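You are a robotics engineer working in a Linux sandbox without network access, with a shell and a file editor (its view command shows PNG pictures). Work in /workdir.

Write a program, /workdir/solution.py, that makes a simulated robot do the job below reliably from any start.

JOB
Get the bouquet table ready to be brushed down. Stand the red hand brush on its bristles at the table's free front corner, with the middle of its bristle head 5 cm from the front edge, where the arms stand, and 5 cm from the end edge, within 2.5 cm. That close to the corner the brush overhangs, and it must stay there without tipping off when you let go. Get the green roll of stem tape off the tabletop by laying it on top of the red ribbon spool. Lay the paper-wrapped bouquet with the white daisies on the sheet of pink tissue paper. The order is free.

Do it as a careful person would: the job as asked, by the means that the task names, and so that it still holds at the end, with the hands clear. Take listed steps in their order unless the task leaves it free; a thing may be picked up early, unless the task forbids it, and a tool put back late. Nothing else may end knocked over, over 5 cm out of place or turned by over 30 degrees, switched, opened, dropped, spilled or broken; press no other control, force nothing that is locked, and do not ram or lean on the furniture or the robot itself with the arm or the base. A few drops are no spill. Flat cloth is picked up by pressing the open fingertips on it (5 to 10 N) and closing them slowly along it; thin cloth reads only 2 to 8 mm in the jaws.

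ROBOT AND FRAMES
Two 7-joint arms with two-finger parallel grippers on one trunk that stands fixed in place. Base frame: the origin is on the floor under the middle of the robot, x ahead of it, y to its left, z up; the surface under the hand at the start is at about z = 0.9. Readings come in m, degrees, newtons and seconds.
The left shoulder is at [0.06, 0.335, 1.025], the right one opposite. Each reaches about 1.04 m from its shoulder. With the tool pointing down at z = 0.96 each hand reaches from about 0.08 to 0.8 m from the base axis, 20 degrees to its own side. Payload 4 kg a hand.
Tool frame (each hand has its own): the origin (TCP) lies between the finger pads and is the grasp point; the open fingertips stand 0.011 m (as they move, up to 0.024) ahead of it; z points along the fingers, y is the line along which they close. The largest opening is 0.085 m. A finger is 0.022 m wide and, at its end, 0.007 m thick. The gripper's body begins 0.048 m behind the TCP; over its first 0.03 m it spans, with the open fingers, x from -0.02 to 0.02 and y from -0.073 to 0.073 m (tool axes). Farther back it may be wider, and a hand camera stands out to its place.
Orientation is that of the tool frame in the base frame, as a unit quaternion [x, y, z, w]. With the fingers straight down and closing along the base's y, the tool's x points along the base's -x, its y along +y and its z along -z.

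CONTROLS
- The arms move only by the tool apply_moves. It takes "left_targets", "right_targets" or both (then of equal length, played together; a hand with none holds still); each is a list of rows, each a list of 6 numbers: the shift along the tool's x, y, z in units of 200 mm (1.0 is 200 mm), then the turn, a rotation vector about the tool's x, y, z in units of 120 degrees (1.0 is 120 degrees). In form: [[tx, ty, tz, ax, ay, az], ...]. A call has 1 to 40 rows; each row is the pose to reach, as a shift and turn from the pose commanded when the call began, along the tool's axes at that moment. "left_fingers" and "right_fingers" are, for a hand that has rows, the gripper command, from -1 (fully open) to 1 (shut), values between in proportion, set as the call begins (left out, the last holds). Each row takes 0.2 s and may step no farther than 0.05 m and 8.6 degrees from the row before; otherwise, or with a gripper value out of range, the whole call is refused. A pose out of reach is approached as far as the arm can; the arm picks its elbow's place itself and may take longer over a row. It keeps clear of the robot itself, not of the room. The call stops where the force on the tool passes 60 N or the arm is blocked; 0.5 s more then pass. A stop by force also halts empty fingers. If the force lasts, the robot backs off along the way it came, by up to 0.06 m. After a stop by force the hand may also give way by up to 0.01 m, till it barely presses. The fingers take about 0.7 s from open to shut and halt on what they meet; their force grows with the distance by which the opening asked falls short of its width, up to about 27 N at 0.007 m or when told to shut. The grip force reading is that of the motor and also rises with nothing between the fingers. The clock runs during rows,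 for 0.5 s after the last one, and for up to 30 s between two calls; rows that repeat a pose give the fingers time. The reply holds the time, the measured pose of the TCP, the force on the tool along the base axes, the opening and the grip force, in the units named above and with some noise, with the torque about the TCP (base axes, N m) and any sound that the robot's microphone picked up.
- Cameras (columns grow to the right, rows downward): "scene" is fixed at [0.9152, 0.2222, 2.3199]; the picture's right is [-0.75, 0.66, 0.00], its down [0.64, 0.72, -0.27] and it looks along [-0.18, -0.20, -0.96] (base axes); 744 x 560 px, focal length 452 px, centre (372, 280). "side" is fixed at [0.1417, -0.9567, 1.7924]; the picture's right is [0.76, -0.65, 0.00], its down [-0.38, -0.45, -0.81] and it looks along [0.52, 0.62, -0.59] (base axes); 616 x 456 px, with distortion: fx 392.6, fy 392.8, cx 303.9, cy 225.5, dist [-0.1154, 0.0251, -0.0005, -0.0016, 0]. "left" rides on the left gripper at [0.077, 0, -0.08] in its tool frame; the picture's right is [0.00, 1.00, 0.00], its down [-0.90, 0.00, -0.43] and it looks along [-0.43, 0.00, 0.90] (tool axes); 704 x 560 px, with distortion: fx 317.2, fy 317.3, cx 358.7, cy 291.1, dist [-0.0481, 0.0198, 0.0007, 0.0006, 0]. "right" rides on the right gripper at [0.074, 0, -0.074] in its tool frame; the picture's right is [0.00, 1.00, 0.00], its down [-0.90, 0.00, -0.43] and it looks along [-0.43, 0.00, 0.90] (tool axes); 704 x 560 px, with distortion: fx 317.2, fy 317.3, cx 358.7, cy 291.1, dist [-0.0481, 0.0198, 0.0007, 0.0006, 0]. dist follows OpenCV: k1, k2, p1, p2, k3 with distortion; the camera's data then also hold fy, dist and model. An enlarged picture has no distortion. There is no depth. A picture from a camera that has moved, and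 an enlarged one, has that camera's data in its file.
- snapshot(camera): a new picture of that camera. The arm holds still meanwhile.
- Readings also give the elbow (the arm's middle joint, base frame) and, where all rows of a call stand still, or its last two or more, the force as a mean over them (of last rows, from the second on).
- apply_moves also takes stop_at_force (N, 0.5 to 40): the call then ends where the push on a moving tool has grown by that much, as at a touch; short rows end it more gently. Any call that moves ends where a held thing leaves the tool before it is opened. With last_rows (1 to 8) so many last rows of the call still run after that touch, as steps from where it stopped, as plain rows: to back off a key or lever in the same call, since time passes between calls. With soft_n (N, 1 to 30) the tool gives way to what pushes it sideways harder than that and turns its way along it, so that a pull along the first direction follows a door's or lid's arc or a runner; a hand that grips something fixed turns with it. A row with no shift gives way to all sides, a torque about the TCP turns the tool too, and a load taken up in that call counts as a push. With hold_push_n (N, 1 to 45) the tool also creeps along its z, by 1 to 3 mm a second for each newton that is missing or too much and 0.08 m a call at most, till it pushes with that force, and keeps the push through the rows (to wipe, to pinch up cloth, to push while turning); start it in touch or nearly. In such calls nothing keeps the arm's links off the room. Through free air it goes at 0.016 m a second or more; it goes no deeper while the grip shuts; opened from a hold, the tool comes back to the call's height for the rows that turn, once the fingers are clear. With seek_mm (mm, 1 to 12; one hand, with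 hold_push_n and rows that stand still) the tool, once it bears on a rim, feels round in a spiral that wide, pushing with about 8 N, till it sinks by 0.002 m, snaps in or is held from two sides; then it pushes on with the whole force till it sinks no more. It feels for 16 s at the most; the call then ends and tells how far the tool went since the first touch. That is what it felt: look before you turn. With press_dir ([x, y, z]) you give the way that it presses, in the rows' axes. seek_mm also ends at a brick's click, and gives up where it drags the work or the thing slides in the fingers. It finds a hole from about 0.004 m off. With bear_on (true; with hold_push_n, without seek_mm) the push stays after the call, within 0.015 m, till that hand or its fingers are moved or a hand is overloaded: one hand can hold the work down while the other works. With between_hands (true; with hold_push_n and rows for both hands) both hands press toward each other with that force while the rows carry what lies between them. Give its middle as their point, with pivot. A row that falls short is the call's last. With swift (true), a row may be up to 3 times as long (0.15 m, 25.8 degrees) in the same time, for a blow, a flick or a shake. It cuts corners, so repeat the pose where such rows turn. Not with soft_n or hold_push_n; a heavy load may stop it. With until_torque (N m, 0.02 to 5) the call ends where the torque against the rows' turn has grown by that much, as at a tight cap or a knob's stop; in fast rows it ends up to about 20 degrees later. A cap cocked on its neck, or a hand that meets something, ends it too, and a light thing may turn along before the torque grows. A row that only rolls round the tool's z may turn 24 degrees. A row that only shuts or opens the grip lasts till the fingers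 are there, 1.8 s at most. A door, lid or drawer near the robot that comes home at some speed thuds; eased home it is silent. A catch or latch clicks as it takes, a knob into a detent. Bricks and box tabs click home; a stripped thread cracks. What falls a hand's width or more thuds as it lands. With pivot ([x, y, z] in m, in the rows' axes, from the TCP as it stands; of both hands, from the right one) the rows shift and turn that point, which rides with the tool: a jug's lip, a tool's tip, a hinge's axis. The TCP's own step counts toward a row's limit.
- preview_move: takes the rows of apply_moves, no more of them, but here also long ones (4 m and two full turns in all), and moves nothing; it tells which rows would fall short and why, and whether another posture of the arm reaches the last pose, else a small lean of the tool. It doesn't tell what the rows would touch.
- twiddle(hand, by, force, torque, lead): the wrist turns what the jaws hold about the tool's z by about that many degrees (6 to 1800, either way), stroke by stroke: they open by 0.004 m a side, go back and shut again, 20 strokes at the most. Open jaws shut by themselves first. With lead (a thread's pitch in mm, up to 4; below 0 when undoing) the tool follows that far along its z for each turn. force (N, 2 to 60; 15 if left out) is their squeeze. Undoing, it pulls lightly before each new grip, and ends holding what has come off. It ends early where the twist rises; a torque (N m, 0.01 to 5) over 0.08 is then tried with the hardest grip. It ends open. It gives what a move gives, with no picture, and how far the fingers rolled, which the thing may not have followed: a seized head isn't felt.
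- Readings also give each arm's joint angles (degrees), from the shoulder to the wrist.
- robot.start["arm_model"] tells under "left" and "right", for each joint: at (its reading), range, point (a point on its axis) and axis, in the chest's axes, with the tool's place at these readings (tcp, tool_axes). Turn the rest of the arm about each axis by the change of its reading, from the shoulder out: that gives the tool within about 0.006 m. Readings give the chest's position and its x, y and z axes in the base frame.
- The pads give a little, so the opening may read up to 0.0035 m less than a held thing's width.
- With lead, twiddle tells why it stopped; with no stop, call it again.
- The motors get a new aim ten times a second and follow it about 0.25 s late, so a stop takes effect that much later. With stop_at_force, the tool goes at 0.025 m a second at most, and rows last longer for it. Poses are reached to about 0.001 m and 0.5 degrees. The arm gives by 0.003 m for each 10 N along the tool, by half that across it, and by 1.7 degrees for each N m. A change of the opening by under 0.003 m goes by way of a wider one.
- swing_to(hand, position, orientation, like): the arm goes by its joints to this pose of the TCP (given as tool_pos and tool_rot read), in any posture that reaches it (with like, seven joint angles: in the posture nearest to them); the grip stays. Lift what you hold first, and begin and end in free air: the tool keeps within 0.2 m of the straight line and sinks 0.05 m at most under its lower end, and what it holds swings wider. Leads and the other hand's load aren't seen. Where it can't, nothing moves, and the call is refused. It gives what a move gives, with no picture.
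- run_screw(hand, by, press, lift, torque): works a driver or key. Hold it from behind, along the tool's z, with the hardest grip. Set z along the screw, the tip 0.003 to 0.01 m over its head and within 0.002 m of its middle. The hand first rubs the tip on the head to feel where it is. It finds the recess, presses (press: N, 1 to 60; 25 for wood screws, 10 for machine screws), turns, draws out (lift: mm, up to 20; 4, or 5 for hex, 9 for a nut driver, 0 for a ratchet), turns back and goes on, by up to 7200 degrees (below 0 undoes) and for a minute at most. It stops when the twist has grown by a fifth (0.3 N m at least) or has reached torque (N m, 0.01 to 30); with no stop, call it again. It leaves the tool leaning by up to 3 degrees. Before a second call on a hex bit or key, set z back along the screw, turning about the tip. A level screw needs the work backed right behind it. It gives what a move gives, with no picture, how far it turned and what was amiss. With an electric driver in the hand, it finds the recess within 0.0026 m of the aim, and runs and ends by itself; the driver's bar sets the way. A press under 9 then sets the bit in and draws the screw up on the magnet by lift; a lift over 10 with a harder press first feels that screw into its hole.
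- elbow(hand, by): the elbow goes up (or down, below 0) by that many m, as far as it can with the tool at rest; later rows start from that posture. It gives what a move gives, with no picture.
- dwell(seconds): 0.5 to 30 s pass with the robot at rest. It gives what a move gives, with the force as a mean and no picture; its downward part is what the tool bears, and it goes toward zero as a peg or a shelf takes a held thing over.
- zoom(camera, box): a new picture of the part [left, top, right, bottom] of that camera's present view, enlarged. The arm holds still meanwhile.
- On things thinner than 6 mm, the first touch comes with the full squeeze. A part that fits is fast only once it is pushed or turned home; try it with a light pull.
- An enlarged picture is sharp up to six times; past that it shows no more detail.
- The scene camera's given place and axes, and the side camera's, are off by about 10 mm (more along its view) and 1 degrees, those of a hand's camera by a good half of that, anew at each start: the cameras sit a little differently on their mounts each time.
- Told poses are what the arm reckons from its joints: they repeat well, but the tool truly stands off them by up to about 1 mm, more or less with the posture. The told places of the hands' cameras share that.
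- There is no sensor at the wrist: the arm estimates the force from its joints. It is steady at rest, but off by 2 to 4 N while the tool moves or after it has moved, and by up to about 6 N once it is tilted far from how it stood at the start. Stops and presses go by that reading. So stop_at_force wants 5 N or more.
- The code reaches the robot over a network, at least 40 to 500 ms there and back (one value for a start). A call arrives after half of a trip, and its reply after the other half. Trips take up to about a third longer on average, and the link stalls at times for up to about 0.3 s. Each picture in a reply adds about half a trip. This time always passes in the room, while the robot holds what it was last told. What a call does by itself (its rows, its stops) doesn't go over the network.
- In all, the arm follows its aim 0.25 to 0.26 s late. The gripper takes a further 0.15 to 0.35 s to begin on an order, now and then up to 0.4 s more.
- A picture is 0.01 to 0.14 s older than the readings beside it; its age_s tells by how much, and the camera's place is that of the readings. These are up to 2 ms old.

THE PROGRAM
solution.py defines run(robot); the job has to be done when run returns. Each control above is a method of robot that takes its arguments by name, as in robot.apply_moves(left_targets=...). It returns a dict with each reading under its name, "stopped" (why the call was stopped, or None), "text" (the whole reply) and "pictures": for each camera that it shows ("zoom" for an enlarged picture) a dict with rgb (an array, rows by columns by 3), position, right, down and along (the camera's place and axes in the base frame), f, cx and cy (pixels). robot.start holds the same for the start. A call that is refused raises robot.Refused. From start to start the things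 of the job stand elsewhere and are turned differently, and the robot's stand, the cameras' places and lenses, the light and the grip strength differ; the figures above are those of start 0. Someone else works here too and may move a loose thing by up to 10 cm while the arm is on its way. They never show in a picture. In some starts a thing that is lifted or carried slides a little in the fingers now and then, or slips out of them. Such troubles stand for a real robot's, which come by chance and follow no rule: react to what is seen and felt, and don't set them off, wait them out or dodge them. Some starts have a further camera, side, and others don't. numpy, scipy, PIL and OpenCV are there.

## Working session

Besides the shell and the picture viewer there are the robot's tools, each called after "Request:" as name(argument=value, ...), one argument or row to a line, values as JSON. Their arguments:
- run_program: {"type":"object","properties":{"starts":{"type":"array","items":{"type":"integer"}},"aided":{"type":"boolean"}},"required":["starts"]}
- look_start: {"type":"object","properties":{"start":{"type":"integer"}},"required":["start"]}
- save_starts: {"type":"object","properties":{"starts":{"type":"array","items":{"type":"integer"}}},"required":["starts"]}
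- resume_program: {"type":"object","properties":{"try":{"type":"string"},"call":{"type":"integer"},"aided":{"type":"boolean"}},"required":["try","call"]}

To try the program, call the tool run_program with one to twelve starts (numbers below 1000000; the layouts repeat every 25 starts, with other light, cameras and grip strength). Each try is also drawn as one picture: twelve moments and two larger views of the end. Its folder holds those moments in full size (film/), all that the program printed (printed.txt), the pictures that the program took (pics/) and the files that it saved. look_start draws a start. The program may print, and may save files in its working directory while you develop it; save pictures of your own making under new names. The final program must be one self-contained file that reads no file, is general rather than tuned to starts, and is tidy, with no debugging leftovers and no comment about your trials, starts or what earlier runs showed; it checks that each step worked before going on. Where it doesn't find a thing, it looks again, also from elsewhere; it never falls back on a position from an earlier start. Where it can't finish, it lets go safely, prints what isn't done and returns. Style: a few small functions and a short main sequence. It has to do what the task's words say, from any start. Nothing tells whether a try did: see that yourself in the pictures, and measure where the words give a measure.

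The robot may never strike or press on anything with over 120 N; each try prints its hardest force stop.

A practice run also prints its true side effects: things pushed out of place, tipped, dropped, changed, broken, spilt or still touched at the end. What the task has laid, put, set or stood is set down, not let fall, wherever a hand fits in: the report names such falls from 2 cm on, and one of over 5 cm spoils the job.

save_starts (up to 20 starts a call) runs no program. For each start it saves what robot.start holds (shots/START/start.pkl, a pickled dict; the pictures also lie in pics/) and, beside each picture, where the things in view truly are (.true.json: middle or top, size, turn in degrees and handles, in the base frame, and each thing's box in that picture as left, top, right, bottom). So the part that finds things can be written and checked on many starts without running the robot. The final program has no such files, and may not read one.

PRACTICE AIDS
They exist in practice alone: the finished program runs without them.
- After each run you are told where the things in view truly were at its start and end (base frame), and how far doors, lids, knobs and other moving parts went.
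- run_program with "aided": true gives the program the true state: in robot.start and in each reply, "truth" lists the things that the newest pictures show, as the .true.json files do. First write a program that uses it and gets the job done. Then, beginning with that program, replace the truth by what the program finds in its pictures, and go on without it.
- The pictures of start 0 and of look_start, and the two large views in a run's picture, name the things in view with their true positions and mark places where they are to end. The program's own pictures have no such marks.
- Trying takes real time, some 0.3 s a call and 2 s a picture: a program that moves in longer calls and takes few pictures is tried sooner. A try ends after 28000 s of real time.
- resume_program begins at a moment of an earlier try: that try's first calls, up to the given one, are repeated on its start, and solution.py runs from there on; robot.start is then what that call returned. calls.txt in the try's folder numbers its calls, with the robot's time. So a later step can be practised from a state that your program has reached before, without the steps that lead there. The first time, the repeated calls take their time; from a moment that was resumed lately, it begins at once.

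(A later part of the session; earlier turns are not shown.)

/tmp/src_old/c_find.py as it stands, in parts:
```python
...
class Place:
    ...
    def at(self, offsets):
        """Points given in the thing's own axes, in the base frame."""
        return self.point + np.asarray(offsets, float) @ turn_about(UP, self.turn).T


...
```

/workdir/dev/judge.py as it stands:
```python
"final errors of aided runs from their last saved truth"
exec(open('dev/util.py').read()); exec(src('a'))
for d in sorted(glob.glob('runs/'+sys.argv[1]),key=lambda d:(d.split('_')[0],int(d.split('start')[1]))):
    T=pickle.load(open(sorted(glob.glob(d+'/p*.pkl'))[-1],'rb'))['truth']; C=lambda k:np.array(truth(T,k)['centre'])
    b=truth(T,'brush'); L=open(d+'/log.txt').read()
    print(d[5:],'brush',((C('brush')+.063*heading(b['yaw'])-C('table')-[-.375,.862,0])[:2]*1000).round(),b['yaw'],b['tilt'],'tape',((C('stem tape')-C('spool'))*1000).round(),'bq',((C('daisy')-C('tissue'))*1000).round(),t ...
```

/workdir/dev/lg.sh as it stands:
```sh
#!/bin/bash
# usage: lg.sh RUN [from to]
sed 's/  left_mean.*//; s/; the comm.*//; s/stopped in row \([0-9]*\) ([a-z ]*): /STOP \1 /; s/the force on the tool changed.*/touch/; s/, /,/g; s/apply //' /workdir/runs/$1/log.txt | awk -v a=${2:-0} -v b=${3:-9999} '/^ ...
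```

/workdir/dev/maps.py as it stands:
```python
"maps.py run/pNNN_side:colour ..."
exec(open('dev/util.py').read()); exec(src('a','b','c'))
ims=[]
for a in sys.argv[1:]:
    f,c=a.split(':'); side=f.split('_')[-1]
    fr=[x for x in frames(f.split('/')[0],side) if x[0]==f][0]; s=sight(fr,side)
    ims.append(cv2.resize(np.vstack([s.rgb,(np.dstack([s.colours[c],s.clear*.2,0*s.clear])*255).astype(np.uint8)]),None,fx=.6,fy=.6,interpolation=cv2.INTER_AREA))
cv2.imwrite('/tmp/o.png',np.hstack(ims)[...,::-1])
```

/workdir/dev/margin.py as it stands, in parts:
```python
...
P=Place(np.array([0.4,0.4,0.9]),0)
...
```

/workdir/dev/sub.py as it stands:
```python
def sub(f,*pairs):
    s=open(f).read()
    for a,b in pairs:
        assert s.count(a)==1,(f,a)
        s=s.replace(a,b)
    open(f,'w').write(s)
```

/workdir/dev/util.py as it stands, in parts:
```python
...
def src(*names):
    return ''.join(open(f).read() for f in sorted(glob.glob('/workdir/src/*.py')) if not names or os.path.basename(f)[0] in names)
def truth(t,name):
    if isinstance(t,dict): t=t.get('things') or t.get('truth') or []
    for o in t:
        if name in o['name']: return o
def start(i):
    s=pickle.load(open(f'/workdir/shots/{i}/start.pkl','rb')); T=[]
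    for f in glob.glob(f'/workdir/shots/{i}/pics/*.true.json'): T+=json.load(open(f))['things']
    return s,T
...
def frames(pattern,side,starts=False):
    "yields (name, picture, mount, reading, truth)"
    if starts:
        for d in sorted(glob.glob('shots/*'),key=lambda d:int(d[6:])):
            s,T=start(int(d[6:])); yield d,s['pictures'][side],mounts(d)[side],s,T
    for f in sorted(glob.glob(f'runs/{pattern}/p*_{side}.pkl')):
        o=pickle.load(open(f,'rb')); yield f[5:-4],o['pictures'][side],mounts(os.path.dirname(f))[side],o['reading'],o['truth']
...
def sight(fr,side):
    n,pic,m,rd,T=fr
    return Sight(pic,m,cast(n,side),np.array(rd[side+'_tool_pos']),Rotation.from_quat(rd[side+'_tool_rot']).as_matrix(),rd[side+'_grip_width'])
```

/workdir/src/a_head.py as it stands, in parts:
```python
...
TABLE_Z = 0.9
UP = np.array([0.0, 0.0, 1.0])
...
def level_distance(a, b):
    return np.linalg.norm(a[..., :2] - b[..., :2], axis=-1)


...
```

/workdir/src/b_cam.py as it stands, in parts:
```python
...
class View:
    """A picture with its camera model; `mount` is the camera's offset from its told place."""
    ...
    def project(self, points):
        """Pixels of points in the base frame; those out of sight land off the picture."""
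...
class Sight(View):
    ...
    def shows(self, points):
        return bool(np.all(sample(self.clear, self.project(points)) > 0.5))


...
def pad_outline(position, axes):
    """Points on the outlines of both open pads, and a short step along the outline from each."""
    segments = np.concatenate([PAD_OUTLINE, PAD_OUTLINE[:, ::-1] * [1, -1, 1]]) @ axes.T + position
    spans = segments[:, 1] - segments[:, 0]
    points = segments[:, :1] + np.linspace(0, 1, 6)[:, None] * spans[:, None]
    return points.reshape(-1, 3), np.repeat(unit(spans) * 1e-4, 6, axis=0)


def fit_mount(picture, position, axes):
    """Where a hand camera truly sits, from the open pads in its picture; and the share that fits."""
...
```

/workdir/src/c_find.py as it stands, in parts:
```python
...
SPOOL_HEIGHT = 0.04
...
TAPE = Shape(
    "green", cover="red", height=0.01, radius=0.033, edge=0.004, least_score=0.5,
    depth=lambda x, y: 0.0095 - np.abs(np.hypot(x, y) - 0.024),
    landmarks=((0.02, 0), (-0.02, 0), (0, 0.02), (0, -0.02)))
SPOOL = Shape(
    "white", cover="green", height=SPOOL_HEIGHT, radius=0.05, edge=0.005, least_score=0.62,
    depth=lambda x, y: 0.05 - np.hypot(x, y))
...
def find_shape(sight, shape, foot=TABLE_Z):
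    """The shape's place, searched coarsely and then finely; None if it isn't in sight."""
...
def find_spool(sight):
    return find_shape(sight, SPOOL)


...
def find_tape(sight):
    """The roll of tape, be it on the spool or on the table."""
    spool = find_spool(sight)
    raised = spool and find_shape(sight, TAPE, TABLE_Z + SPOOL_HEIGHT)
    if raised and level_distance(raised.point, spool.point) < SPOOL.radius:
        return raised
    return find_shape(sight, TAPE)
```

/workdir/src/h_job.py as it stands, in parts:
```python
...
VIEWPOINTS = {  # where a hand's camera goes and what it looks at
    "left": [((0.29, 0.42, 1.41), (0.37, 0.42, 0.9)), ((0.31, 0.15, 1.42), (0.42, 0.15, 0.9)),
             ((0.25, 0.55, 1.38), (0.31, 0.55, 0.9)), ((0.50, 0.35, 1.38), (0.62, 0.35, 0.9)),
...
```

Request:
run_program(
  starts=[112,136,125,126,127,128,129,130,131,132,133,134],
  aided=true,
)

```text
start 112: the program ran to its end; ended at 203 s after 82 calls; force stops 0; side effects: none; picture: runs/015_start112/film.png
truly, at the start (base frame, m): hand brush middle [0.39, 0.289, 0.939], turned 90.0 degrees; bouquet table middle [0.585, -0.41, 0.45], turned -90.0 degrees; stem tape middle [0.254, 0.129, 0.906], turned 78.0 degrees; new ribbon spool middle [0.497, 0.166, 0.92], turned -173.0 degrees; wrapped daisy bouquet middle [0.826, -0.609, 1.028], turned -90.0 degrees; tissue paper middle [0.37, -0.15, 0.9], its own corners [[0.21, 0.05, 0.9], [0.21, -0.35, 0.9], [0.53, -0.35, 0.9], [0.53, 0.05, 0.9]], 100% lying open; tape dispenser middle [0.65, 0.15, 0.936], turned -75.0 degrees
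truly, at the end (base frame, m): hand brush middle [0.267, 0.429, 0.939], turned 155.0 degrees; bouquet table middle [0.585, -0.41, 0.45], turned -90.0 degrees; stem tape middle [0.495, 0.166, 0.946], turned 76.0 degrees; new ribbon spool middle [0.497, 0.166, 0.92], turned -173.0 degrees; wrapped daisy bouquet middle [0.376, -0.14, 1.032], turned -44.0 degrees; tissue paper middle [0.37, -0.15, 0.9], its own corners [[0.21, 0.05, 0.9], [0.21, -0.35, 0.9], [0.53, -0.35, 0.9], [0.53, 0.05, 0.9]], 100% lying open

start 136: the program ran to its end; ended at 172 s after 75 calls; force stops 0; side effects: none; picture: runs/015_start136/film.png
truly, at the start (base frame, m): hand brush middle [0.39, 0.389, 0.939], turned 90.0 degrees; bouquet table middle [0.585, -0.31, 0.45], turned -90.0 degrees; stem tape middle [0.311, 0.248, 0.906], turned -55.0 degrees; new ribbon spool middle [0.483, 0.412, 0.92], turned -101.0 degrees; wrapped daisy bouquet middle [0.826, -0.509, 1.028], turned -90.0 degrees; tissue paper middle [0.37, -0.05, 0.9], its own corners [[0.21, 0.15, 0.9], [0.21, -0.25, 0.9], [0.53, -0.25, 0.9], [0.53, 0.15, 0.9]], 100% lying open; tape dispenser middle [0.65, 0.25, 0.936], turned -75.0 degrees
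truly, at the end (base frame, m): hand brush middle [0.245, 0.505, 0.939], turned 125.0 degrees; bouquet table middle [0.585, -0.31, 0.45], turned -90.0 degrees; stem tape middle [0.488, 0.414, 0.946], turned -54.0 degrees; new ribbon spool middle [0.483, 0.412, 0.92], turned -101.0 degrees; wrapped daisy bouquet middle [0.386, -0.033, 1.032], turned -44.0 degrees; tissue paper middle [0.37, -0.05, 0.9], its own corners [[0.21, 0.15, 0.9], [0.21, -0.25, 0.9], [0.53, -0.25, 0.9], [0.53, 0.15, 0.9]], 100% lying open

start 125: the program ran to its end; ended at 453 s after 210 calls; force stops 0; side effects: none; picture: runs/015_start125/film.png
truly, at the start (base frame, m): hand brush middle [0.54, 0.439, 0.939], turned 90.0 degrees; bouquet table middle [0.735, -0.26, 0.45], turned -90.0 degrees; stem tape middle [0.442, 0.277, 0.906], turned -68.0 degrees; new ribbon spool middle [0.672, 0.341, 0.92], turned -173.0 degrees; wrapped daisy bouquet middle [0.976, -0.459, 1.028], turned -90.0 degrees; tissue paper middle [0.52, 0.0, 0.9], its own corners [[0.36, 0.2, 0.9], [0.36, -0.2, 0.9], [0.68, -0.2, 0.9], [0.68, 0.2, 0.9]], 100% lying open
truly, at the end (base frame, m): hand brush middle [0.405, 0.561, 0.939], turned 135.0 degrees; bouquet table middle [0.735, -0.26, 0.45], turned -90.0 degrees; stem tape middle [0.673, 0.341, 0.946], turned -68.0 degrees; new ribbon spool middle [0.672, 0.341, 0.92], turned -173.0 degrees; wrapped daisy bouquet middle [0.542, 0.004, 1.031], turned -49.0 degrees; tissue paper middle [0.52, 0.0, 0.9], its own corners [[0.36, 0.2, 0.9], [0.36, -0.2, 0.9], [0.68, -0.2, 0.9], [0.68, 0.2, 0.9]], 100% lying open
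Trying to lay the tape on the spool: there was no room for the hand
Trying to lay the tape on the spool: there was no room for the hand
Trying to lay the tape on the spool: there was no room for the hand
Trying to lay the tape on the spool: there was no room for the hand
Trying to lay the tape on the spool: there was no room for the hand

start 126: the program ran to its end; ended at 180 s after 75 calls; force stops 0; side effects: none; picture: runs/015_start126/film.png
truly, at the start (base frame, m): hand brush middle [0.49, 0.389, 0.939], turned 90.0 degrees; bouquet table middle [0.685, -0.31, 0.45], turned -90.0 degrees; stem tape middle [0.377, 0.211, 0.906], turned -97.0 degrees; new ribbon spool middle [0.589, 0.339, 0.92], turned 149.0 degrees; wrapped daisy bouquet middle [0.926, -0.509, 1.028], turned -90.0 degrees; tissue paper middle [0.47, -0.05, 0.9], its own corners [[0.31, 0.15, 0.9], [0.31, -0.25, 0.9], [0.63, -0.25, 0.9], [0.63, 0.15, 0.9]], 100% lying open
truly, at the end (base frame, m): hand brush middle [0.371, 0.541, 0.939], turned 165.0 degrees; bouquet table middle [0.685, -0.31, 0.45], turned -90.0 degrees; stem tape middle [0.615, 0.289, 0.946], turned -97.0 degrees; new ribbon spool middle [0.611, 0.292, 0.92], turned 149.0 degrees; wrapped daisy bouquet middle [0.488, -0.038, 1.032], turned -46.0 degrees; tissue paper middle [0.47, -0.05, 0.9], its own corners [[0.31, 0.15, 0.9], [0.31, -0.25, 0.9], [0.63, -0.25, 0.9], [0.63, 0.15, 0.9]], 100% lying open

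start 127: the program ran to its end; ended at 208 s after 75 calls; force stops 0; side effects: none; picture: runs/015_start127/film.png
truly, at the start (base frame, m): hand brush middle [0.49, 0.389, 0.939], turned 90.0 degrees; bouquet table middle [0.685, -0.31, 0.45], turned -90.0 degrees; stem tape middle [0.35, 0.217, 0.906], turned 101.0 degrees; new ribbon spool middle [0.603, 0.29, 0.92], turned -56.0 degrees; wrapped daisy bouquet middle [0.926, -0.508, 1.028], turned -90.0 degrees; tissue paper middle [0.47, -0.05, 0.9], its own corners [[0.31, 0.15, 0.9], [0.31, -0.25, 0.9], [0.63, -0.25, 0.9], [0.63, 0.15, 0.9]], 100% lying open
truly, at the end (base frame, m): hand brush middle [0.368, 0.531, 0.939], turned 155.0 degrees; bouquet table middle [0.685, -0.31, 0.45], turned -90.0 degrees; stem tape middle [0.602, 0.291, 0.946], turned 101.0 degrees; new ribbon spool middle [0.603, 0.29, 0.92], turned -56.0 degrees; wrapped daisy bouquet middle [0.485, -0.038, 1.031], turned -45.0 degrees; tissue paper middle [0.47, -0.05, 0.9], its own corners [[0.31, 0.15, 0.9], [0.31, -0.25, 0.9], [0.63, -0.25, 0.9], [0.63, 0.15, 0.9]], 100% lying open

start 128: the program ran to its end; ended at 185 s after 75 calls; force stops 0; side effects: none; picture: runs/015_start128/film.png
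truly, at the start (base frame, m): hand brush middle [0.39, 0.389, 0.939], turned 90.0 degrees; bouquet table middle [0.585, -0.31, 0.45], turned -90.0 degrees; stem tape middle [0.303, 0.232, 0.906], turned -43.0 degrees; new ribbon spool middle [0.505, 0.299, 0.92], turned -15.0 degrees; wrapped daisy bouquet middle [0.826, -0.509, 1.028], turned -90.0 degrees; tissue paper middle [0.37, -0.05, 0.9], its own corners [[0.21, 0.15, 0.9], [0.21, -0.25, 0.9], [0.53, -0.25, 0.9], [0.53, 0.15, 0.9]], 100% lying open; tape dispenser middle [0.65, 0.25, 0.936], turned -75.0 degrees
truly, at the end (base frame, m): hand brush middle [0.27, 0.538, 0.939], turned 165.0 degrees; bouquet table middle [0.585, -0.31, 0.45], turned -90.0 degrees; stem tape middle [0.504, 0.299, 0.946], turned -44.0 degrees; new ribbon spool middle [0.505, 0.299, 0.92], turned -15.0 degrees; wrapped daisy bouquet middle [0.383, -0.039, 1.031], turned -46.0 degrees; tissue paper middle [0.37, -0.05, 0.9], its own corners [[0.21, 0.15, 0.9], [0.21, -0.25, 0.9], [0.53, -0.25, 0.9], [0.53, 0.15, 0.9]], 100% lying open

start 129: the program ran to its end; ended at 316 s after 127 calls; force stops 0; side effects: none; picture: runs/015_start129/film.png
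truly, at the start (base frame, m): hand brush middle [0.39, 0.389, 0.939], turned 90.0 degrees; bouquet table middle [0.585, -0.31, 0.45], turned -90.0 degrees; stem tape middle [0.219, 0.217, 0.906], turned -50.0 degrees; new ribbon spool middle [0.53, 0.283, 0.92], turned -169.0 degrees; wrapped daisy bouquet middle [0.826, -0.508, 1.028], turned -90.0 degrees; tissue paper middle [0.37, -0.05, 0.9], its own corners [[0.21, 0.15, 0.9], [0.21, -0.25, 0.9], [0.53, -0.25, 0.9], [0.53, 0.15, 0.9]], 100% lying open; box lid middle [0.67, 0.48, 0.972], turned -78.0 degrees; gift box middle [0.67, 0.48, 0.936], turned -78.0 degrees; tape dispenser middle [0.65, 0.25, 0.936], turned -75.0 degrees
truly, at the end (base frame, m): hand brush middle [0.252, 0.514, 0.939], turned 135.0 degrees; bouquet table middle [0.585, -0.31, 0.45], turned -90.0 degrees; stem tape middle [0.53, 0.281, 0.946], turned -46.0 degrees; new ribbon spool middle [0.53, 0.283, 0.92], turned -169.0 degrees; wrapped daisy bouquet middle [0.38, -0.04, 1.032], turned -44.0 degrees; tissue paper middle [0.37, -0.05, 0.9], its own corners [[0.21, 0.15, 0.9], [0.21, -0.25, 0.9], [0.53, -0.25, 0.9], [0.53, 0.15, 0.9]], 100% lying open
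Trying to stand the brush at the corner: stopped in row 11 (left hand): the held thing left the tool; the commanded pose is now the measured one

start 130: the program ran to its end; ended at 184 s after 75 calls; force stops 0; side effects: none; picture: runs/015_start130/film.png
truly, at the start (base frame, m): hand brush middle [0.39, 0.289, 0.939], turned 90.0 degrees; bouquet table middle [0.585, -0.41, 0.45], turned -90.0 degrees; stem tape middle [0.269, 0.122, 0.906], turned 58.0 degrees; new ribbon spool middle [0.496, 0.18, 0.92], turned -65.0 degrees; wrapped daisy bouquet middle [0.826, -0.608, 1.028], turned -90.0 degrees; tissue paper middle [0.37, -0.15, 0.9], its own corners [[0.21, 0.05, 0.9], [0.21, -0.35, 0.9], [0.53, -0.35, 0.9], [0.53, 0.05, 0.9]], 100% lying open; tape dispenser middle [0.65, 0.15, 0.936], turned -75.0 degrees
truly, at the end (base frame, m): hand brush middle [0.268, 0.429, 0.939], turned 154.0 degrees; bouquet table middle [0.585, -0.41, 0.45], turned -90.0 degrees; stem tape middle [0.498, 0.179, 0.946], turned 58.0 degrees; new ribbon spool middle [0.496, 0.18, 0.92], turned -65.0 degrees; wrapped daisy bouquet middle [0.381, -0.138, 1.032], turned -44.0 degrees; tissue paper middle [0.37, -0.15, 0.9], its own corners [[0.211, 0.05, 0.9], [0.21, -0.35, 0.9], [0.53, -0.35, 0.9], [0.531, 0.05, 0.9]], 100% lying open

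start 131: the program ran to its end; ended at 255 s after 95 calls; force stops 0; side effects: none; picture: runs/015_start131/film.png
truly, at the start (base frame, m): hand brush middle [0.44, 0.339, 0.939], turned 90.0 degrees; bouquet table middle [0.635, -0.36, 0.45], turned -90.0 degrees; stem tape middle [0.337, 0.212, 0.906], turned -27.0 degrees; new ribbon spool middle [0.548, 0.292, 0.92], turned 84.0 degrees; wrapped daisy bouquet middle [0.876, -0.559, 1.028], turned -90.0 degrees; tissue paper middle [0.42, -0.1, 0.9], its own corners [[0.26, 0.1, 0.9], [0.26, -0.3, 0.9], [0.58, -0.3, 0.9], [0.58, 0.1, 0.9]], 100% lying open; tape dispenser middle [0.7, 0.2, 0.936], turned -75.0 degrees; box lid middle [0.72, 0.43, 0.972], turned -78.0 degrees
truly, at the end (base frame, m): hand brush middle [0.319, 0.49, 0.939], turned 164.0 degrees; bouquet table middle [0.635, -0.36, 0.45], turned -90.0 degrees; stem tape middle [0.545, 0.29, 0.946], turned -28.0 degrees; new ribbon spool middle [0.548, 0.292, 0.92], turned 84.0 degrees; wrapped daisy bouquet middle [0.424, -0.089, 1.032], turned -43.0 degrees; tissue paper middle [0.42, -0.1, 0.9], its own corners [[0.26, 0.1, 0.9], [0.26, -0.3, 0.9], [0.58, -0.3, 0.9], [0.58, 0.1, 0.9]], 100% lying open
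Trying to lay the bouquet on the tissue: stopped in row 21 (right hand): the held thing left the tool; the commanded pose is now the measured one

start 132: the program ran to its end; ended at 284 s after 120 calls; force stops 0; side effects: none; picture: runs/015_start132/film.png
truly, at the start (base frame, m): hand brush middle [0.39, 0.389, 0.939], turned 90.0 degrees; bouquet table middle [0.585, -0.31, 0.45], turned -90.0 degrees; stem tape middle [0.316, 0.302, 0.906], turned -95.0 degrees; new ribbon spool middle [0.486, 0.534, 0.92], turned -91.0 degrees; wrapped daisy bouquet middle [0.826, -0.508, 1.028], turned -90.0 degrees; tissue paper middle [0.37, -0.05, 0.9], its own corners [[0.21, 0.15, 0.9], [0.21, -0.25, 0.9], [0.53, -0.25, 0.9], [0.53, 0.15, 0.9]], 100% lying open; tape dispenser middle [0.65, 0.25, 0.936], turned -75.0 degrees; box lid middle [0.67, 0.48, 0.972], turned -78.0 degrees; gift box middle [0.67, 0.48, 0.936], turned -78.0 degrees
truly, at the end (base frame, m): hand brush middle [0.261, 0.518, 0.939], turned 145.0 degrees; bouquet table middle [0.585, -0.31, 0.45], turned -90.0 degrees; stem tape middle [0.485, 0.536, 0.946], turned -96.0 degrees; new ribbon spool middle [0.486, 0.534, 0.92], turned -91.0 degrees; wrapped daisy bouquet middle [0.393, -0.021, 1.031], turned -46.0 degrees; tissue paper middle [0.371, -0.048, 0.9], its own corners [[0.213, 0.153, 0.9], [0.211, -0.247, 0.9], [0.53, -0.248, 0.9], [0.531, 0.15, 0.9]], 100% lying open
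truly, parts that move: leaf shine spray trigger turns from 0 (shut) to 20 (open) degrees: -0 at the start, -0 to -0 on the way, -0 at the end
Trying to stand the brush at the corner: stopped in row 4 (left hand): the held thing left the tool; the commanded pose is now the measured one
Trying to lay the bouquet on the tissue: stopped in row 31 (right hand): the held thing left the tool; the commanded pose is now the measured one

start 133: the program ran to its end; ended at 185 s after 75 calls; force stops 0; side effects: none; picture: runs/015_start133/film.png
truly, at the start (base frame, m): hand brush middle [0.39, 0.389, 0.939], turned 90.0 degrees; bouquet table middle [0.585, -0.31, 0.45], turned -90.0 degrees; stem tape middle [0.222, 0.278, 0.906], turned -152.0 degrees; new ribbon spool middle [0.504, 0.311, 0.92], turned -166.0 degrees; wrapped daisy bouquet middle [0.826, -0.509, 1.028], turned -90.0 degrees; tissue paper middle [0.37, -0.05, 0.9], its own corners [[0.21, 0.15, 0.9], [0.21, -0.25, 0.9], [0.53, -0.25, 0.9], [0.53, 0.15, 0.9]], 100% lying open; tape dispenser middle [0.65, 0.25, 0.936], turned -75.0 degrees
truly, at the end (base frame, m): hand brush middle [0.268, 0.539, 0.939], turned 165.0 degrees; bouquet table middle [0.585, -0.31, 0.45], turned -90.0 degrees; stem tape middle [0.506, 0.307, 0.946], turned -152.0 degrees; new ribbon spool middle [0.504, 0.311, 0.92], turned -166.0 degrees; wrapped daisy bouquet middle [0.384, -0.039, 1.032], turned -44.0 degrees; tissue paper middle [0.37, -0.05, 0.9], its own corners [[0.21, 0.15, 0.9], [0.21, -0.25, 0.9], [0.53, -0.25, 0.9], [0.53, 0.15, 0.9]], 100% lying open

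start 134: the program ran to its end; ended at 179 s after 75 calls; force stops 0; side effects: none; picture: runs/015_start134/film.png
truly, at the start (base frame, m): hand brush middle [0.39, 0.489, 0.939], turned 90.0 degrees; bouquet table middle [0.585, -0.21, 0.45], turned -90.0 degrees; stem tape middle [0.314, 0.349, 0.906], turned 108.0 degrees; new ribbon spool middle [0.496, 0.532, 0.92], turned -89.0 degrees; wrapped daisy bouquet middle [0.826, -0.409, 1.028], turned -90.0 degrees; tissue paper middle [0.37, 0.05, 0.9], its own corners [[0.21, 0.25, 0.9], [0.21, -0.15, 0.9], [0.53, -0.15, 0.9], [0.53, 0.25, 0.9]], 100% lying open; box lid middle [0.67, 0.58, 0.972], turned -78.0 degrees; tape dispenser middle [0.65, 0.35, 0.936], turned -75.0 degrees; gift box middle [0.67, 0.58, 0.936], turned -78.0 degrees
truly, at the end (base frame, m): hand brush middle [0.243, 0.605, 0.939], turned 125.0 degrees; bouquet table middle [0.585, -0.21, 0.45], turned -90.0 degrees; stem tape middle [0.497, 0.533, 0.946], turned 108.0 degrees; new ribbon spool middle [0.496, 0.532, 0.92], turned -89.0 degrees; wrapped daisy bouquet middle [0.382, 0.065, 1.032], turned -45.0 degrees; tissue paper middle [0.37, 0.05, 0.9], its own corners [[0.21, 0.25, 0.9], [0.21, -0.15, 0.9], [0.53, -0.15, 0.9], [0.53, 0.25, 0.9]], 100% lying open
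```

```bash
cd /workdir && python3 dev/judge.py '015*'; dev/lg.sh 015_start125 0 210 | grep  "find white\|find green\|> stem\|> ribb" | cut -c1-110 | head -70
```

```text
015_start112 brush [-0.  4.] 155.0 0 tape [-2.  0. 26.] bq [  6.  10. 132.] -44.0 refused 0 reach 0 left 0 touch 6
015_start125 brush [0. 4.] 135.0 0 tape [ 1.  0. 26.] bq [ 22.   4. 131.] -49.0 refused 0 reach 1 left 0 touch 16
015_start126 brush [0. 5.] 165.0 0 tape [ 4. -3. 26.] bq [ 18.  12. 132.] -46.0 refused 0 reach 0 left 0 touch 6
015_start127 brush [1. 6.] 155.0 0 tape [-1.  1. 26.] bq [ 15.  12. 131.] -45.0 refused 0 reach 0 left 0 touch 6
015_start128 brush [-1.  2.] 165.0 0 tape [-1.  0. 26.] bq [ 13.  11. 131.] -46.0 refused 0 reach 0 left 0 touch 6
015_start129 brush [-3.  7.] 135.0 0 tape [ 0. -2. 26.] bq [ 10.  10. 132.] -44.0 refused 0 reach 0 left 2 touch 8
015_start130 brush [1. 5.] 154.0 0 tape [ 2. -1. 26.] bq [ 11.  12. 132.] -44.0 refused 0 reach 0 left 0 touch 6
015_start131 brush [-2.  5.] 164.0 0 tape [-3. -2. 26.] bq [  4.  11. 132.] -43.0 refused 0 reach 0 left 2 touch 6
015_start132 brush [-1.  2.] 145.0 0 tape [-1.  2. 26.] bq [ 22.  27. 131.] -46.0 refused 0 reach 0 left 4 touch 6
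015_start133 brush [-3.  3.] 165.0 0 tape [ 2. -4. 26.] bq [ 14.  11. 132.] -44.0 refused 0 reach 0 left 0 touch 6
015_start134 brush [-3.  5.] 125.0 0 tape [ 1.  1. 26.] bq [ 12.  15. 132.] -45.0 refused 0 reach 0 left 0 touch 6
015_start136 brush [-1.  5.] 125.0 0 tape [ 5.  2. 26.] bq [ 16.  17. 132.] -44.0 refused 0 reach 0 left 0 touch 6
   find white None
   find green ([0.446,0.274,0.9],0,0.93)
   find white None
   find white ([0.674,0.341,0.9],0,0.97)
   find white None
   find green ([0.446,0.275,0.9],0,0.94)
   find white None
   find white ([0.674,0.341,0.9],0,0.97)
   find green ([0.442,0.277,0.9],0,0.98)
   find green ([0.441,0.278,0.9],0,0.96)
      > stem tape [0.442,0.277,0.961] -68.0 0 0.954
      > stem tape [0.674,0.339,0.959] -69.0 0 0.953
      > stem tape [0.673,0.341,0.96] -68.0 0 0.954
   find white ([0.672,0.342,0.9],0,0.77)
      > stem tape [0.673,0.341,0.947] -68.0 0 0.94
   find white None
   find green None
   find white None
   find white ([0.674,0.341,0.9],0,0.97)
   find green None
   find green ([0.696,0.354,0.9],0,0.53)
   find white ([0.674,0.341,0.9],0,0.97)
   find white None
   find green None
   find white None
   find white ([0.674,0.342,0.9],0,0.97)
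   find green None
   find green ([0.696,0.354,0.9],0,0.54)
   find white ([0.674,0.342,0.9],0,0.97)
   find white None
   find green None
   find white None
   find white ([0.674,0.341,0.9],0,0.97)
   find green None
   find green ([0.696,0.353,0.9],0,0.52)
   find white ([0.674,0.341,0.9],0,0.97)
   find white None
   find green None
   find white None
   find white ([0.674,0.341,0.9],0,0.97)
   find green None
   find green ([0.696,0.353,0.9],0,0.54)
   find white ([0.674,0.341,0.9],0,0.97)
   find white None
   find green None
   find white None
   find white ([0.674,0.341,0.9],0,0.97)
   find green None
   find green ([0.696,0.354,0.9],0,0.54)
   find white ([0.674,0.341,0.9],0,0.97)
   find white None
   find green None
   find white None
   find white ([0.674,0.342,0.9],0,0.97)
   find green None
   find green ([0.696,0.354,0.9],0,0.54)
   find white ([0.674,0.342,0.9],0,0.97)
   find white None
   find green None
   find white None
   find white ([0.674,0.341,0.9],0,0.97)
   find green None
   find green None
   find white ([0.674,0.341,0.9],0,0.97)
   find white None
   find green None
   find white ([0.676,0.34,0.9],0,0.93)
   find green ([0.676,0.341,0.94],0,0.92)
```

```bash
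cd /workdir && grep -B3 "0.696, 0.354" runs/015_start125/log.txt | grep snapshot | head -2; n=$(grep -B3 "0.696, 0.354" runs/015_start125/log.txt | grep snapshot | head -1 | cut -d' ' -f1); python3 dev/maps.py 015_start125/p$(printf %03d $((n-2)))_left:green 015_start125/p$(printf %03d $n)_left:green
```

```text
51 snapshot left
77 snapshot left
```

View /tmp/o.png

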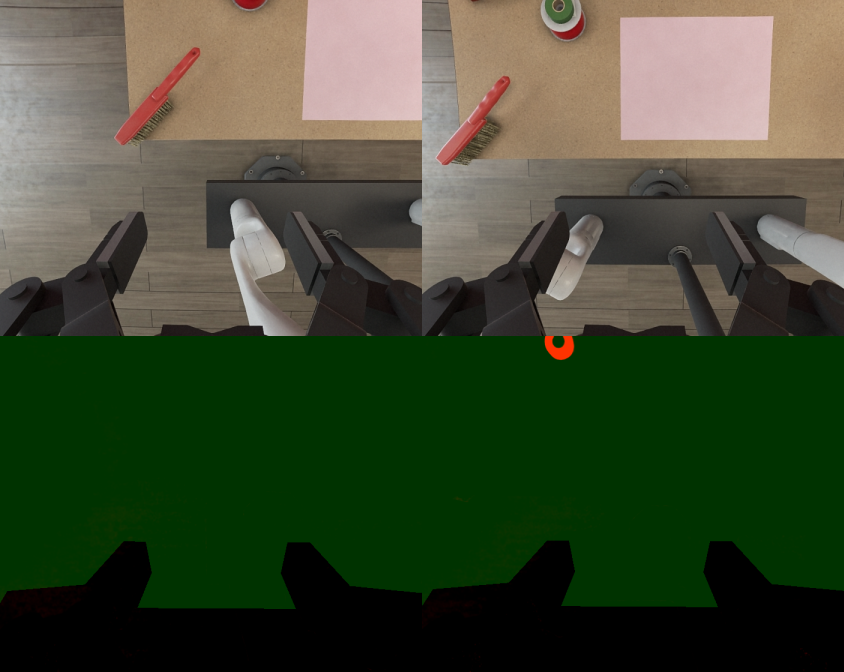

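```bash
cd /workdir && python3 - <<'E'
exec(open('dev/sub.py').read())
sub('src/c_find.py',("landmarks=((0.02, 0), (-0.02, 0), (0, 0.02), (0, -0.02)))","landmarks=((0.03, 0), (-0.03, 0), (0, 0.03), (0, -0.03)))"),
('''    spool = find_spool(sight)
    raised = spool and find_shape(sight, TAPE, TABLE_Z + SPOOL_HEIGHT)
    if raised and level_distance(raised.point, spool.point) < SPOOL.radius:
        return raised
    return find_shape(sight, TAPE)
''','''    tape, spool = find_shape(sight, TAPE), find_spool(sight)
    if tape and spool:
        toward_eye = sight.eye - tape.at(TAPE.height * UP)
        raised = tape.point + toward_eye * SPOOL_HEIGHT / toward_eye[2]
        if level_distance(raised, spool.point) < SPOOL.radius:
            return replace(tape, point=raised)
    return tape
'''))
sub('src/h_job.py',("((0.31, 0.15, 1.42), (0.42, 0.15, 0.9))","((0.31, 0.15, 1.42), (0.435, 0.15, 0.9))"))
E
python3 dev/margin.py | grep tape
cat > dev/tt.py <<'E'
"find_tape on survey frames"
exec(open('dev/util.py').read()); exec(src('a','b','c'))
def one(fr):
    n,T=fr[0],fr[4]; s=sight(fr,'left'); t=truth(T,'stem tape'); tp=np.array(t['centre'])-[0,0,.006]
    p=find_tape(s)
    return n,tp[2]>.92,s.shows(tp[None]),p and ((p.point-tp)*1000).round(),p and round(p.score,2)
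from multiprocessing import Pool
cv2.setNumThreads(1)
F=[f for pat in sys.argv[1:] for f in frames(pat,'left') if f[3]['left_tool_pos'][2]>1.25]
with Pool(4) as P: R=P.map(one,F)
for up in (False,True):
    G=[r for r in R if r[1]==up and r[3] is not None]; e=np.array([r[3] for r in G])
    print('raised',up,len(G),'err min',e.min(0),'max',e.max(0),'score',np.percentile([r[4] for r in G],[0,5,50]))
    for r in G:
        if np.hypot(*r[3][:2])>12 or abs(r[3][2])>10 or r[4]<.6: print('  ',r)
print('missed',[r[0] for r in R if r[2] and r[3] is None])
E
time python3 dev/tt.py '015*' '013_start10*' 2>&1 | cut -c1-600 | tail -40
```

```text
('tape', 0.1) min [146. 110.  87.  86.] mean [162. 123. 100. 100.] sd [9. 9. 8. 8.] max [187. 147. 123. 120.]
('tape', 0.03) min [129.  55.  46.  45.] mean [144.  70.  54.  54.] sd [10. 10.  5.  5.] max [170. 100.  69.  66.]
raised False 86 err min [-6. -5.  0.] max [12. 21.  0.] score [0.84   0.8625 0.95  ]
   ('015_start129/p006_left', np.False_, True, array([ 8., 12.,  0.]), 0.86)
   ('015_start129/p008_left', np.False_, True, array([12., 21.,  0.]), 0.91)
   ('015_start129/p033_left', np.False_, True, array([ 7., 12.,  0.]), 0.87)
   ('015_start129/p035_left', np.False_, True, array([12., 21.,  0.]), 0.91)
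   ('015_start129/p055_left', np.False_, True, array([ 8., 12.,  0.]), 0.87)
   ('015_start129/p057_left', np.False_, True, array([12., 21.,  0.]), 0.91)
   ('015_start129/p081_left', np.False_, True, array([ 7., 12.,  0.]), 0.87)
   ('015_start129/p083_left', np.False_, True, array([12., 21.,  0.]), 0.91)
raised True 92 err min [-6. -5.  0.] max [23.  7.  0.] score [0.51   0.5655 0.62  ]
   ('015_start126/p075_left', np.True_, True, array([7., 4., 0.]), 0.59)
   ('015_start129/p101_left', np.True_, True, array([23., -1.,  0.]), 0.51)
   ('015_start129/p125_left', np.True_, True, array([23., -1.,  0.]), 0.51)
   ('015_start130/p049_left', np.True_, True, array([ 4., -4.,  0.]), 0.58)
   ('015_start130/p073_left', np.True_, True, array([ 4., -4.,  0.]), 0.59)
   ('015_start136/p063_left', np.True_, True, array([10.,  6.,  0.]), 0.59)
   ('013_start103/p050_left', np.True_, True, array([15., -5.,  0.]), 0.54)
   ('013_start103/p052_left', np.True_, True, array([12.,  0.,  0.]), 0.57)
   ('013_start103/p064_left', np.True_, True, array([14., -0.,  0.]), 0.56)
   ('013_start103/p074_left', np.True_, True, array([14., -5.,  0.]), 0.55)
   ('013_start103/p076_left', np.True_, True, array([13.,  1.,  0.]), 0.58)
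   ('013_start104/p063_left', np.True_, True, array([2., 6., 0.]), 0.59)
missed ['015_start125/p051_left', '015_start125/p077_left', '015_start125/p101_left', '015_start125/p125_left', '015_start125/p152_left', '015_start125/p179_left', '015_start125/p206_left', '015_start126/p049_left', '015_start126/p073_left', '015_start129/p103_left', '015_start129/p115_left', '015_start129/p127_left', '013_start101/p049_left', '013_start101/p073_left', '013_start102/p049_left', '013_start102/p073_left', '013_start104/p059_left']
real	0m18.541s
user	0m26.625s
sys	0m1.760s
```

```bash
cd /workdir && python3 - <<'E'
exec(open('dev/sub.py').read())
sub('src/c_find.py',
('''    tape, spool = find_shape(sight, TAPE), find_spool(sight)
    if tape and spool:
        toward_eye = sight.eye - tape.at(TAPE.height * UP)
        raised = tape.point + toward_eye * SPOOL_HEIGHT / toward_eye[2]
        if level_distance(raised, spool.point) < SPOOL.radius:
            return replace(tape, point=raised)
    return tape
''','''    spool = find_spool(sight)

    def near_spool(tape, distance):
        return tape and spool and level_distance(tape.point, spool.point) < distance

    raised, low = (find_shape(sight, TAPE, foot) for foot in (TABLE_Z + SPOOL_HEIGHT, TABLE_Z))
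    if near_spool(raised, SPOOL.radius):
        return raised
    return None if near_spool(low, SPOOL.radius + TAPE.radius / 2) else low
'''))
E
time python3 dev/tt.py '015*' '013_start10*' 2>&1 | cut -c1-900 | tail -40
```

```text
raised False 86 err min [-6. -5.  0.] max [12. 21.  0.] score [0.84   0.8625 0.95  ]
   ('015_start129/p006_left', np.False_, True, array([ 8., 12.,  0.]), 0.86)
   ('015_start129/p008_left', np.False_, True, array([12., 21.,  0.]), 0.91)
   ('015_start129/p033_left', np.False_, True, array([ 7., 12.,  0.]), 0.87)
   ('015_start129/p035_left', np.False_, True, array([12., 21.,  0.]), 0.91)
   ('015_start129/p055_left', np.False_, True, array([ 8., 12.,  0.]), 0.87)
   ('015_start129/p057_left', np.False_, True, array([12., 21.,  0.]), 0.91)
   ('015_start129/p081_left', np.False_, True, array([ 7., 12.,  0.]), 0.87)
   ('015_start129/p083_left', np.False_, True, array([12., 21.,  0.]), 0.91)
raised True 95 err min [-8. -5.  0.] max [29. 14.  0.] score [0.73  0.778 0.86 ]
   ('015_start129/p101_left', np.True_, True, array([20.,  1.,  0.]), 0.75)
   ('015_start129/p103_left', np.True_, True, array([29., 14.,  0.]), 0.74)
   ('015_start129/p115_left', np.True_, True, array([29.,  9.,  0.]), 0.73)
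   ('015_start129/p125_left', np.True_, True, array([19.,  1.,  0.]), 0.75)
   ('015_start129/p127_left', np.True_, True, array([29., 14.,  0.]), 0.74)
   ('013_start103/p050_left', np.True_, True, array([12., -4.,  0.]), 0.8)
missed ['015_start125/p051_left', '015_start125/p077_left', '015_start125/p101_left', '015_start125/p125_left', '015_start125/p152_left', '015_start125/p179_left', '015_start125/p206_left', '015_start126/p049_left', '015_start126/p073_left', '013_start101/p049_left', '013_start101/p073_left', '013_start102/p049_left', '013_start102/p073_left', '013_start104/p059_left']
real	0m17.108s
user	0m30.123s
sys	0m2.488s
```

```bash
cd /workdir && cat > /tmp/m.py <<'E'
exec(open('dev/util.py').read()); exec(src('a','b','c'))
for d in sorted(glob.glob('runs/01[35]*')):
    s=pickle.load(open(d+'/start.pkl','rb')); o=d[5:]
    for h in('left','right'):
        m,f=fit_mount(s['pictures'][h],np.array(s[h+'_tool_pos']),Rotation.from_quat(s[h+'_tool_rot']).as_matrix())
        o+=f' | {(m[:3]*1000).round().astype(int)} {np.degrees(m[3:]).round(1)} {f:.2f}'
    print(o)
E
python3 /tmp/m.py; dev/lg.sh 015_start129 0 100 | sed 's/ F \[[^]]*\]//; s/ q \[[^]]*\]//' | grep "find\|>\|STOP" | cut -c1-100 | head -70
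```

```text
013_start100 | [-4  1 -9] [ 0.  -0.   0.2] 1.00 | [-1 -6  2] [0.  0.  0.5] 1.00
013_start101 | [-3  8  5] [ 0.   0.  -0.3] 0.99 | [-2  7 -5] [ 0.  -0.1 -0.1] 1.00
013_start102 | [ 2 -1 -4] [ 0.  -0.  -0.1] 0.99 | [ 2 -5 12] [0.1 0.1 0.3] 0.88
013_start103 | [ 0 -2  0] [ 0.1  0.  -0.3] 0.88 | [ 5 -9  0] [-0.  -0.3 -0.1] 0.90
013_start104 | [  0   0 -12] [ 0.1 -0.1  0.4] 0.93 | [-1  0  5] [-0.1  0.1  0.3] 0.88
013_start107 | [-3  2 15] [ 0.  -0.2 -0.6] 0.92 | [ 1  7 11] [ 0.1  0.  -0. ] 0.74
013_start108 | [ 1 -1  1] [ 0.1  0.3 -0.1] 0.79 | [0 0 4] [0.  0.  0.1] 0.85
013_start109 | [-5 -3  3] [ 0.  -0.  -0.7] 0.83 | [-3 -2  7] [-0.  -0.2 -0.3] 0.93
013_start110 | [4 6 1] [ 0.1 -0.1 -0. ] 0.94 | [3 2 3] [ 0.1 -0.  -0.2] 1.00
013_start111 | [ -1   2 -10] [0.1 0.  0.1] 0.69 | [-5 -5 14] [ 0.  -0.  -0.6] 0.81
013_start81 | [ 2 -5 -8] [-0.  -0.1 -0.5] 0.94 | [-3  5  4] [ 0.  -0.1 -0.3] 1.00
013_start87 | [-2  8 15] [ 0.1 -0.4 -1. ] 0.83 | [-1  4 -8] [-0.1 -0.  -0.2] 0.99
015_start112 | [-3  3  4] [-0.   0.1  0. ] 0.99 | [ -1   5 -11] [ 0.2 -0.  -0. ] 0.90
015_start125 | [0 1 0] [0.1 0.2 0.1] 1.00 | [-6 -7  6] [-0.   0.   0.4] 0.92
015_start126 | [ 3 -1  0] [0.1 0.  0.5] 0.99 | [ 2  0 -3] [ 0.   0.  -0.1] 1.00
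015_start127 | [  0  -2 -13] [-0.   0.   0.5] 1.00 | [ 3  1 11] [ 0.1 -0.   0.1] 0.83
015_start128 | [-1  6 -4] [-0.  -0.  -0.3] 1.00 | [ 2 -2 -6] [0.  0.  0.1] 0.89
015_start129 | [ -9 -12  -8] [-0.2  2.1 -1.2] 0.39 | [-2 -1  4] [ 0.  -0.3  0.2] 0.83
015_start130 | [-5 -2 -2] [-0.   0.1  1. ] 0.96 | [-1  2  3] [-0.1 -0.3 -0.1] 0.99
015_start131 | [-6  2  0] [-0.   0.4  0.7] 1.00 | [-1  4 -6] [ 0.1 -0.2 -0.8] 1.00
015_start132 | [ 5 -1 -5] [-0.  -0.1  0.2] 0.86 | [ 7  1 -6] [0.  0.1 0. ] 0.86
015_start133 | [-1  3 -3] [0.1 0.1 0. ] 0.94 | [-6 -1  0] [-0.1 -0.1  0.2] 0.88
015_start134 | [-2  4  2] [ 0.   0.  -0.2] 0.90 | [ -1   6 -12] [0.  0.1 1.3] 0.99
015_start136 | [ 0 -3 -7] [ 0.1 -0.1 -0.8] 0.97 | [-1  6  2] [-0.1 -0.1  0.1] 0.83
   find bouquet ([0.831,-0.509,0.9],0,0.75)
   find tabletop ([0.167,0.6,0.9],-1,0.99)
   find red ([0.405,0.436,0.9],89,0.92)
   find white ([0.551,0.252,0.9],0,0.78)
   find green ([0.225,0.209,0.94],0,0.91)
   find green ([0.219,0.191,0.9],0,0.75)
   find white ([0.551,0.252,0.9],0,0.78)
   find tissue None
   find tissue ([0.376,-0.072,0.9],89,0.67)
   find tabletop ([0.155,0.611,0.9],0,1.0)
   find tabletop ([0.154,0.611,0.9],0,0.98)
   find red ([0.391,0.457,0.9],90,0.95)
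   find red ([0.391,0.458,0.9],90,0.95)
   find red ([0.39,0.455,0.9],90,0.95)
      > hand brush [0.391,0.389,0.964] 90.0 1 0.924
26 l 61.0 [0.3075,0.482,0.9843] w 0.0 STOP 11 the held thing left the tool
      > hand brush [0.323,0.407,0.918] 92.0 90 0.9
   find bouquet ([0.832,-0.51,0.9],0,0.75)
   find tabletop ([0.174,0.605,0.9],0,0.99)
   find red None
   find red or straw ([0.338,0.469,0.9],91,0.92)
   find red or straw None
   find white ([0.551,0.278,0.9],0,0.88)
   find green ([0.239,0.232,0.94],0,0.86)
   find green ([0.234,0.216,0.9],0,0.9)
   find white ([0.551,0.278,0.9],0,0.88)
   find tissue None
   find tissue ([0.388,-0.053,0.9],90,0.97)
   find red or straw ([0.322,0.464,0.9],92,0.81)
   find red or straw None
   find red or straw ([0.322,0.464,0.9],92,0.81)
   find red or straw None
      > hand brush [0.324,0.408,0.951] 92.0 90 0.933
      > hand brush [0.328,0.534,0.953] -150.0 90 0.933
      > hand brush [0.343,0.508,0.958] -149.0 5 0.917
48 l 140.4 [0.3785,0.5386,0.9611] w 0.0221 STOP 10 touch
      > hand brush [0.343,0.507,0.939] -149.0 5 0.898
      > hand brush [0.341,0.51,0.939] -149.0 0 0.9
   find bouquet ([0.832,-0.51,0.9],0,0.75)
   find tabletop ([0.175,0.605,0.9],0,0.99)
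   find red ([0.301,0.476,0.9],-149,0.87)
   find white ([0.551,0.278,0.9],0,0.89)
   find green ([0.238,0.233,0.94],0,0.86)
   find green ([0.234,0.215,0.9],0,0.9)
   find white ([0.551,0.278,0.9],0,0.89)
   find tissue None
   find tissue ([0.389,-0.053,0.9],90,0.97)
   find tabletop ([0.159,0.604,0.9],0,1.0)
   find tabletop ([0.16,0.605,0.9],0,1.0)
   find red ([0.29,0.48,0.9],-150,0.92)
   find red ([0.292,0.481,0.9],-150,0.92)
      > hand brush [0.341,0.509,0.964] -150.0 0 0.925
      > hand brush [0.252,0.514,0.964] 135.0 0 0.924
74 l 199.5 [0.2379,0.5301,0.9602] w 0.0358 STOP 11 touch
      > hand brush [0.253,0.515,0.939] 135.0 0 0.9
   find bouquet ([0.832,-0.511,0.9],0,0.75)
   find tabletop ([0.162,0.608,0.9],0,0.93)
   find red ([0.209,0.559,0.9],135,0.89)
   find white ([0.532,0.281,0.9],0,0.94)
   find green ([0.225,0.236,0.94],0,0.86)
   find green ([0.219,0.219,0.9],0,0.9)
   find white ([0.532,0.281,0.9],0,0.94)
   find tissue None
   find tissue ([0.369,-0.048,0.9],90,0.99)
   find green ([0.22,0.216,0.9],0,0.97)
   find green ([0.217,0.216,0.9],0,0.94)
      > stem tape [0.219,0.217,0.962] -50.0 0 0.955
      > stem tape [0.531,0.282,0.96] -47.0 0 0.953
      > stem tape [0.531,0.28,0.961] -47.0 1 0.954
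   find white ([0.53,0.283,0.9],0,0.7)
```

```bash
cd /workdir && cat > /tmp/m2.py <<'E'
exec(open('dev/util.py').read()); exec(src('a','b','c'))
d='runs/015_start129'; s=pickle.load(open(d+'/start.pkl','rb'))
L=[('start',s['pictures']['left'],s)]+[(f[0][-9:],f[1],f[3]) for f in frames('015_start129','left') if f[3]['left_grip_width']>.084]
ims=[]
for n,pic,rd in L[:22]:
    p,A=np.array(rd['left_tool_pos']),Rotation.from_quat(rd['left_tool_rot']).as_matrix()
    m,f=fit_mount(pic,p,A); print(n,(m[:3]*1000).round(1),np.degrees(m[3:]).round(1),round(f,2))
    if len(ims)<3:
        im=cv2.resize(pic['rgb'],None,fx=2,fy=2)
        for q in View(pic,m).project(pad_outline(p,A)[0]): cv2.circle(im,tuple((q*2+.5).round().astype(int)),2,(255,0,0),-1)
        ims.append(im[600:1100,200:1250])
cv2.imwrite('/tmp/o.png',np.vstack(ims[:2])[...,::-1])
E
python3 /tmp/m2.py
```

```text
start [ -9.4 -12.3  -8.2] [-0.2  2.1 -1.2] 0.39
p006_left [  1.8  -6.5 -14.5] [-0.1 -0.1 -1.4] 0.51
p008_left [-9.5  2.5 14. ] [-0.  -0.4  0.3] 0.5
p011_left [-6.4  0.7  9. ] [-1.9  0.3  0.4] 0.6
p013_left [-6.2  0.8  8.9] [-1.9  0.3  0.4] 0.57
p033_left [-0.9 -7.1 -8.7] [-0.   0.   0.5] 0.53
p035_left [-8.6  2.8 15.7] [0.  0.3 0.4] 0.53
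p055_left [-1.3 -5.6 -8.6] [ 0.  -0.1 -0.2] 0.43
p057_left [-9.5  3.5 15.3] [-0.1 -0.   0. ] 0.58
p060_left [-5.3 -1.7  9.7] [-0.1  0.8 -0. ] 0.72
p062_left [-4.9 -1.8  9.8] [-0.1  0.8  0. ] 0.79
p081_left [ -0.4  -7.1 -11.3] [-0.  -0.1 -0.1] 0.51
p083_left [-9.8  2.1 12.8] [-0.1 -1.2  0.1] 0.49
p086_left [  3.8 -11.1 -21.1] [-0.1 -0.1 -0.8] 0.43
p088_left [-7.3 -0.3 10.7] [0.  0.1 0.4] 0.96
p101_left [  2.3  -6.5 -14.1] [-0.  -0.  -1.7] 0.58
p103_left [-9.7  3.4 15. ] [-0.2 -0.5 -0. ] 0.51
p115_left [-2.5 -6.9 -2.6] [-0.1 -0.3  0.2] 0.38
p125_left [-1.6 -5.5 -6.3] [-0.   0.   0.3] 0.51
p127_left [-5.8 -0.9 10.8] [-0.   0.7  0.2] 0.92
```

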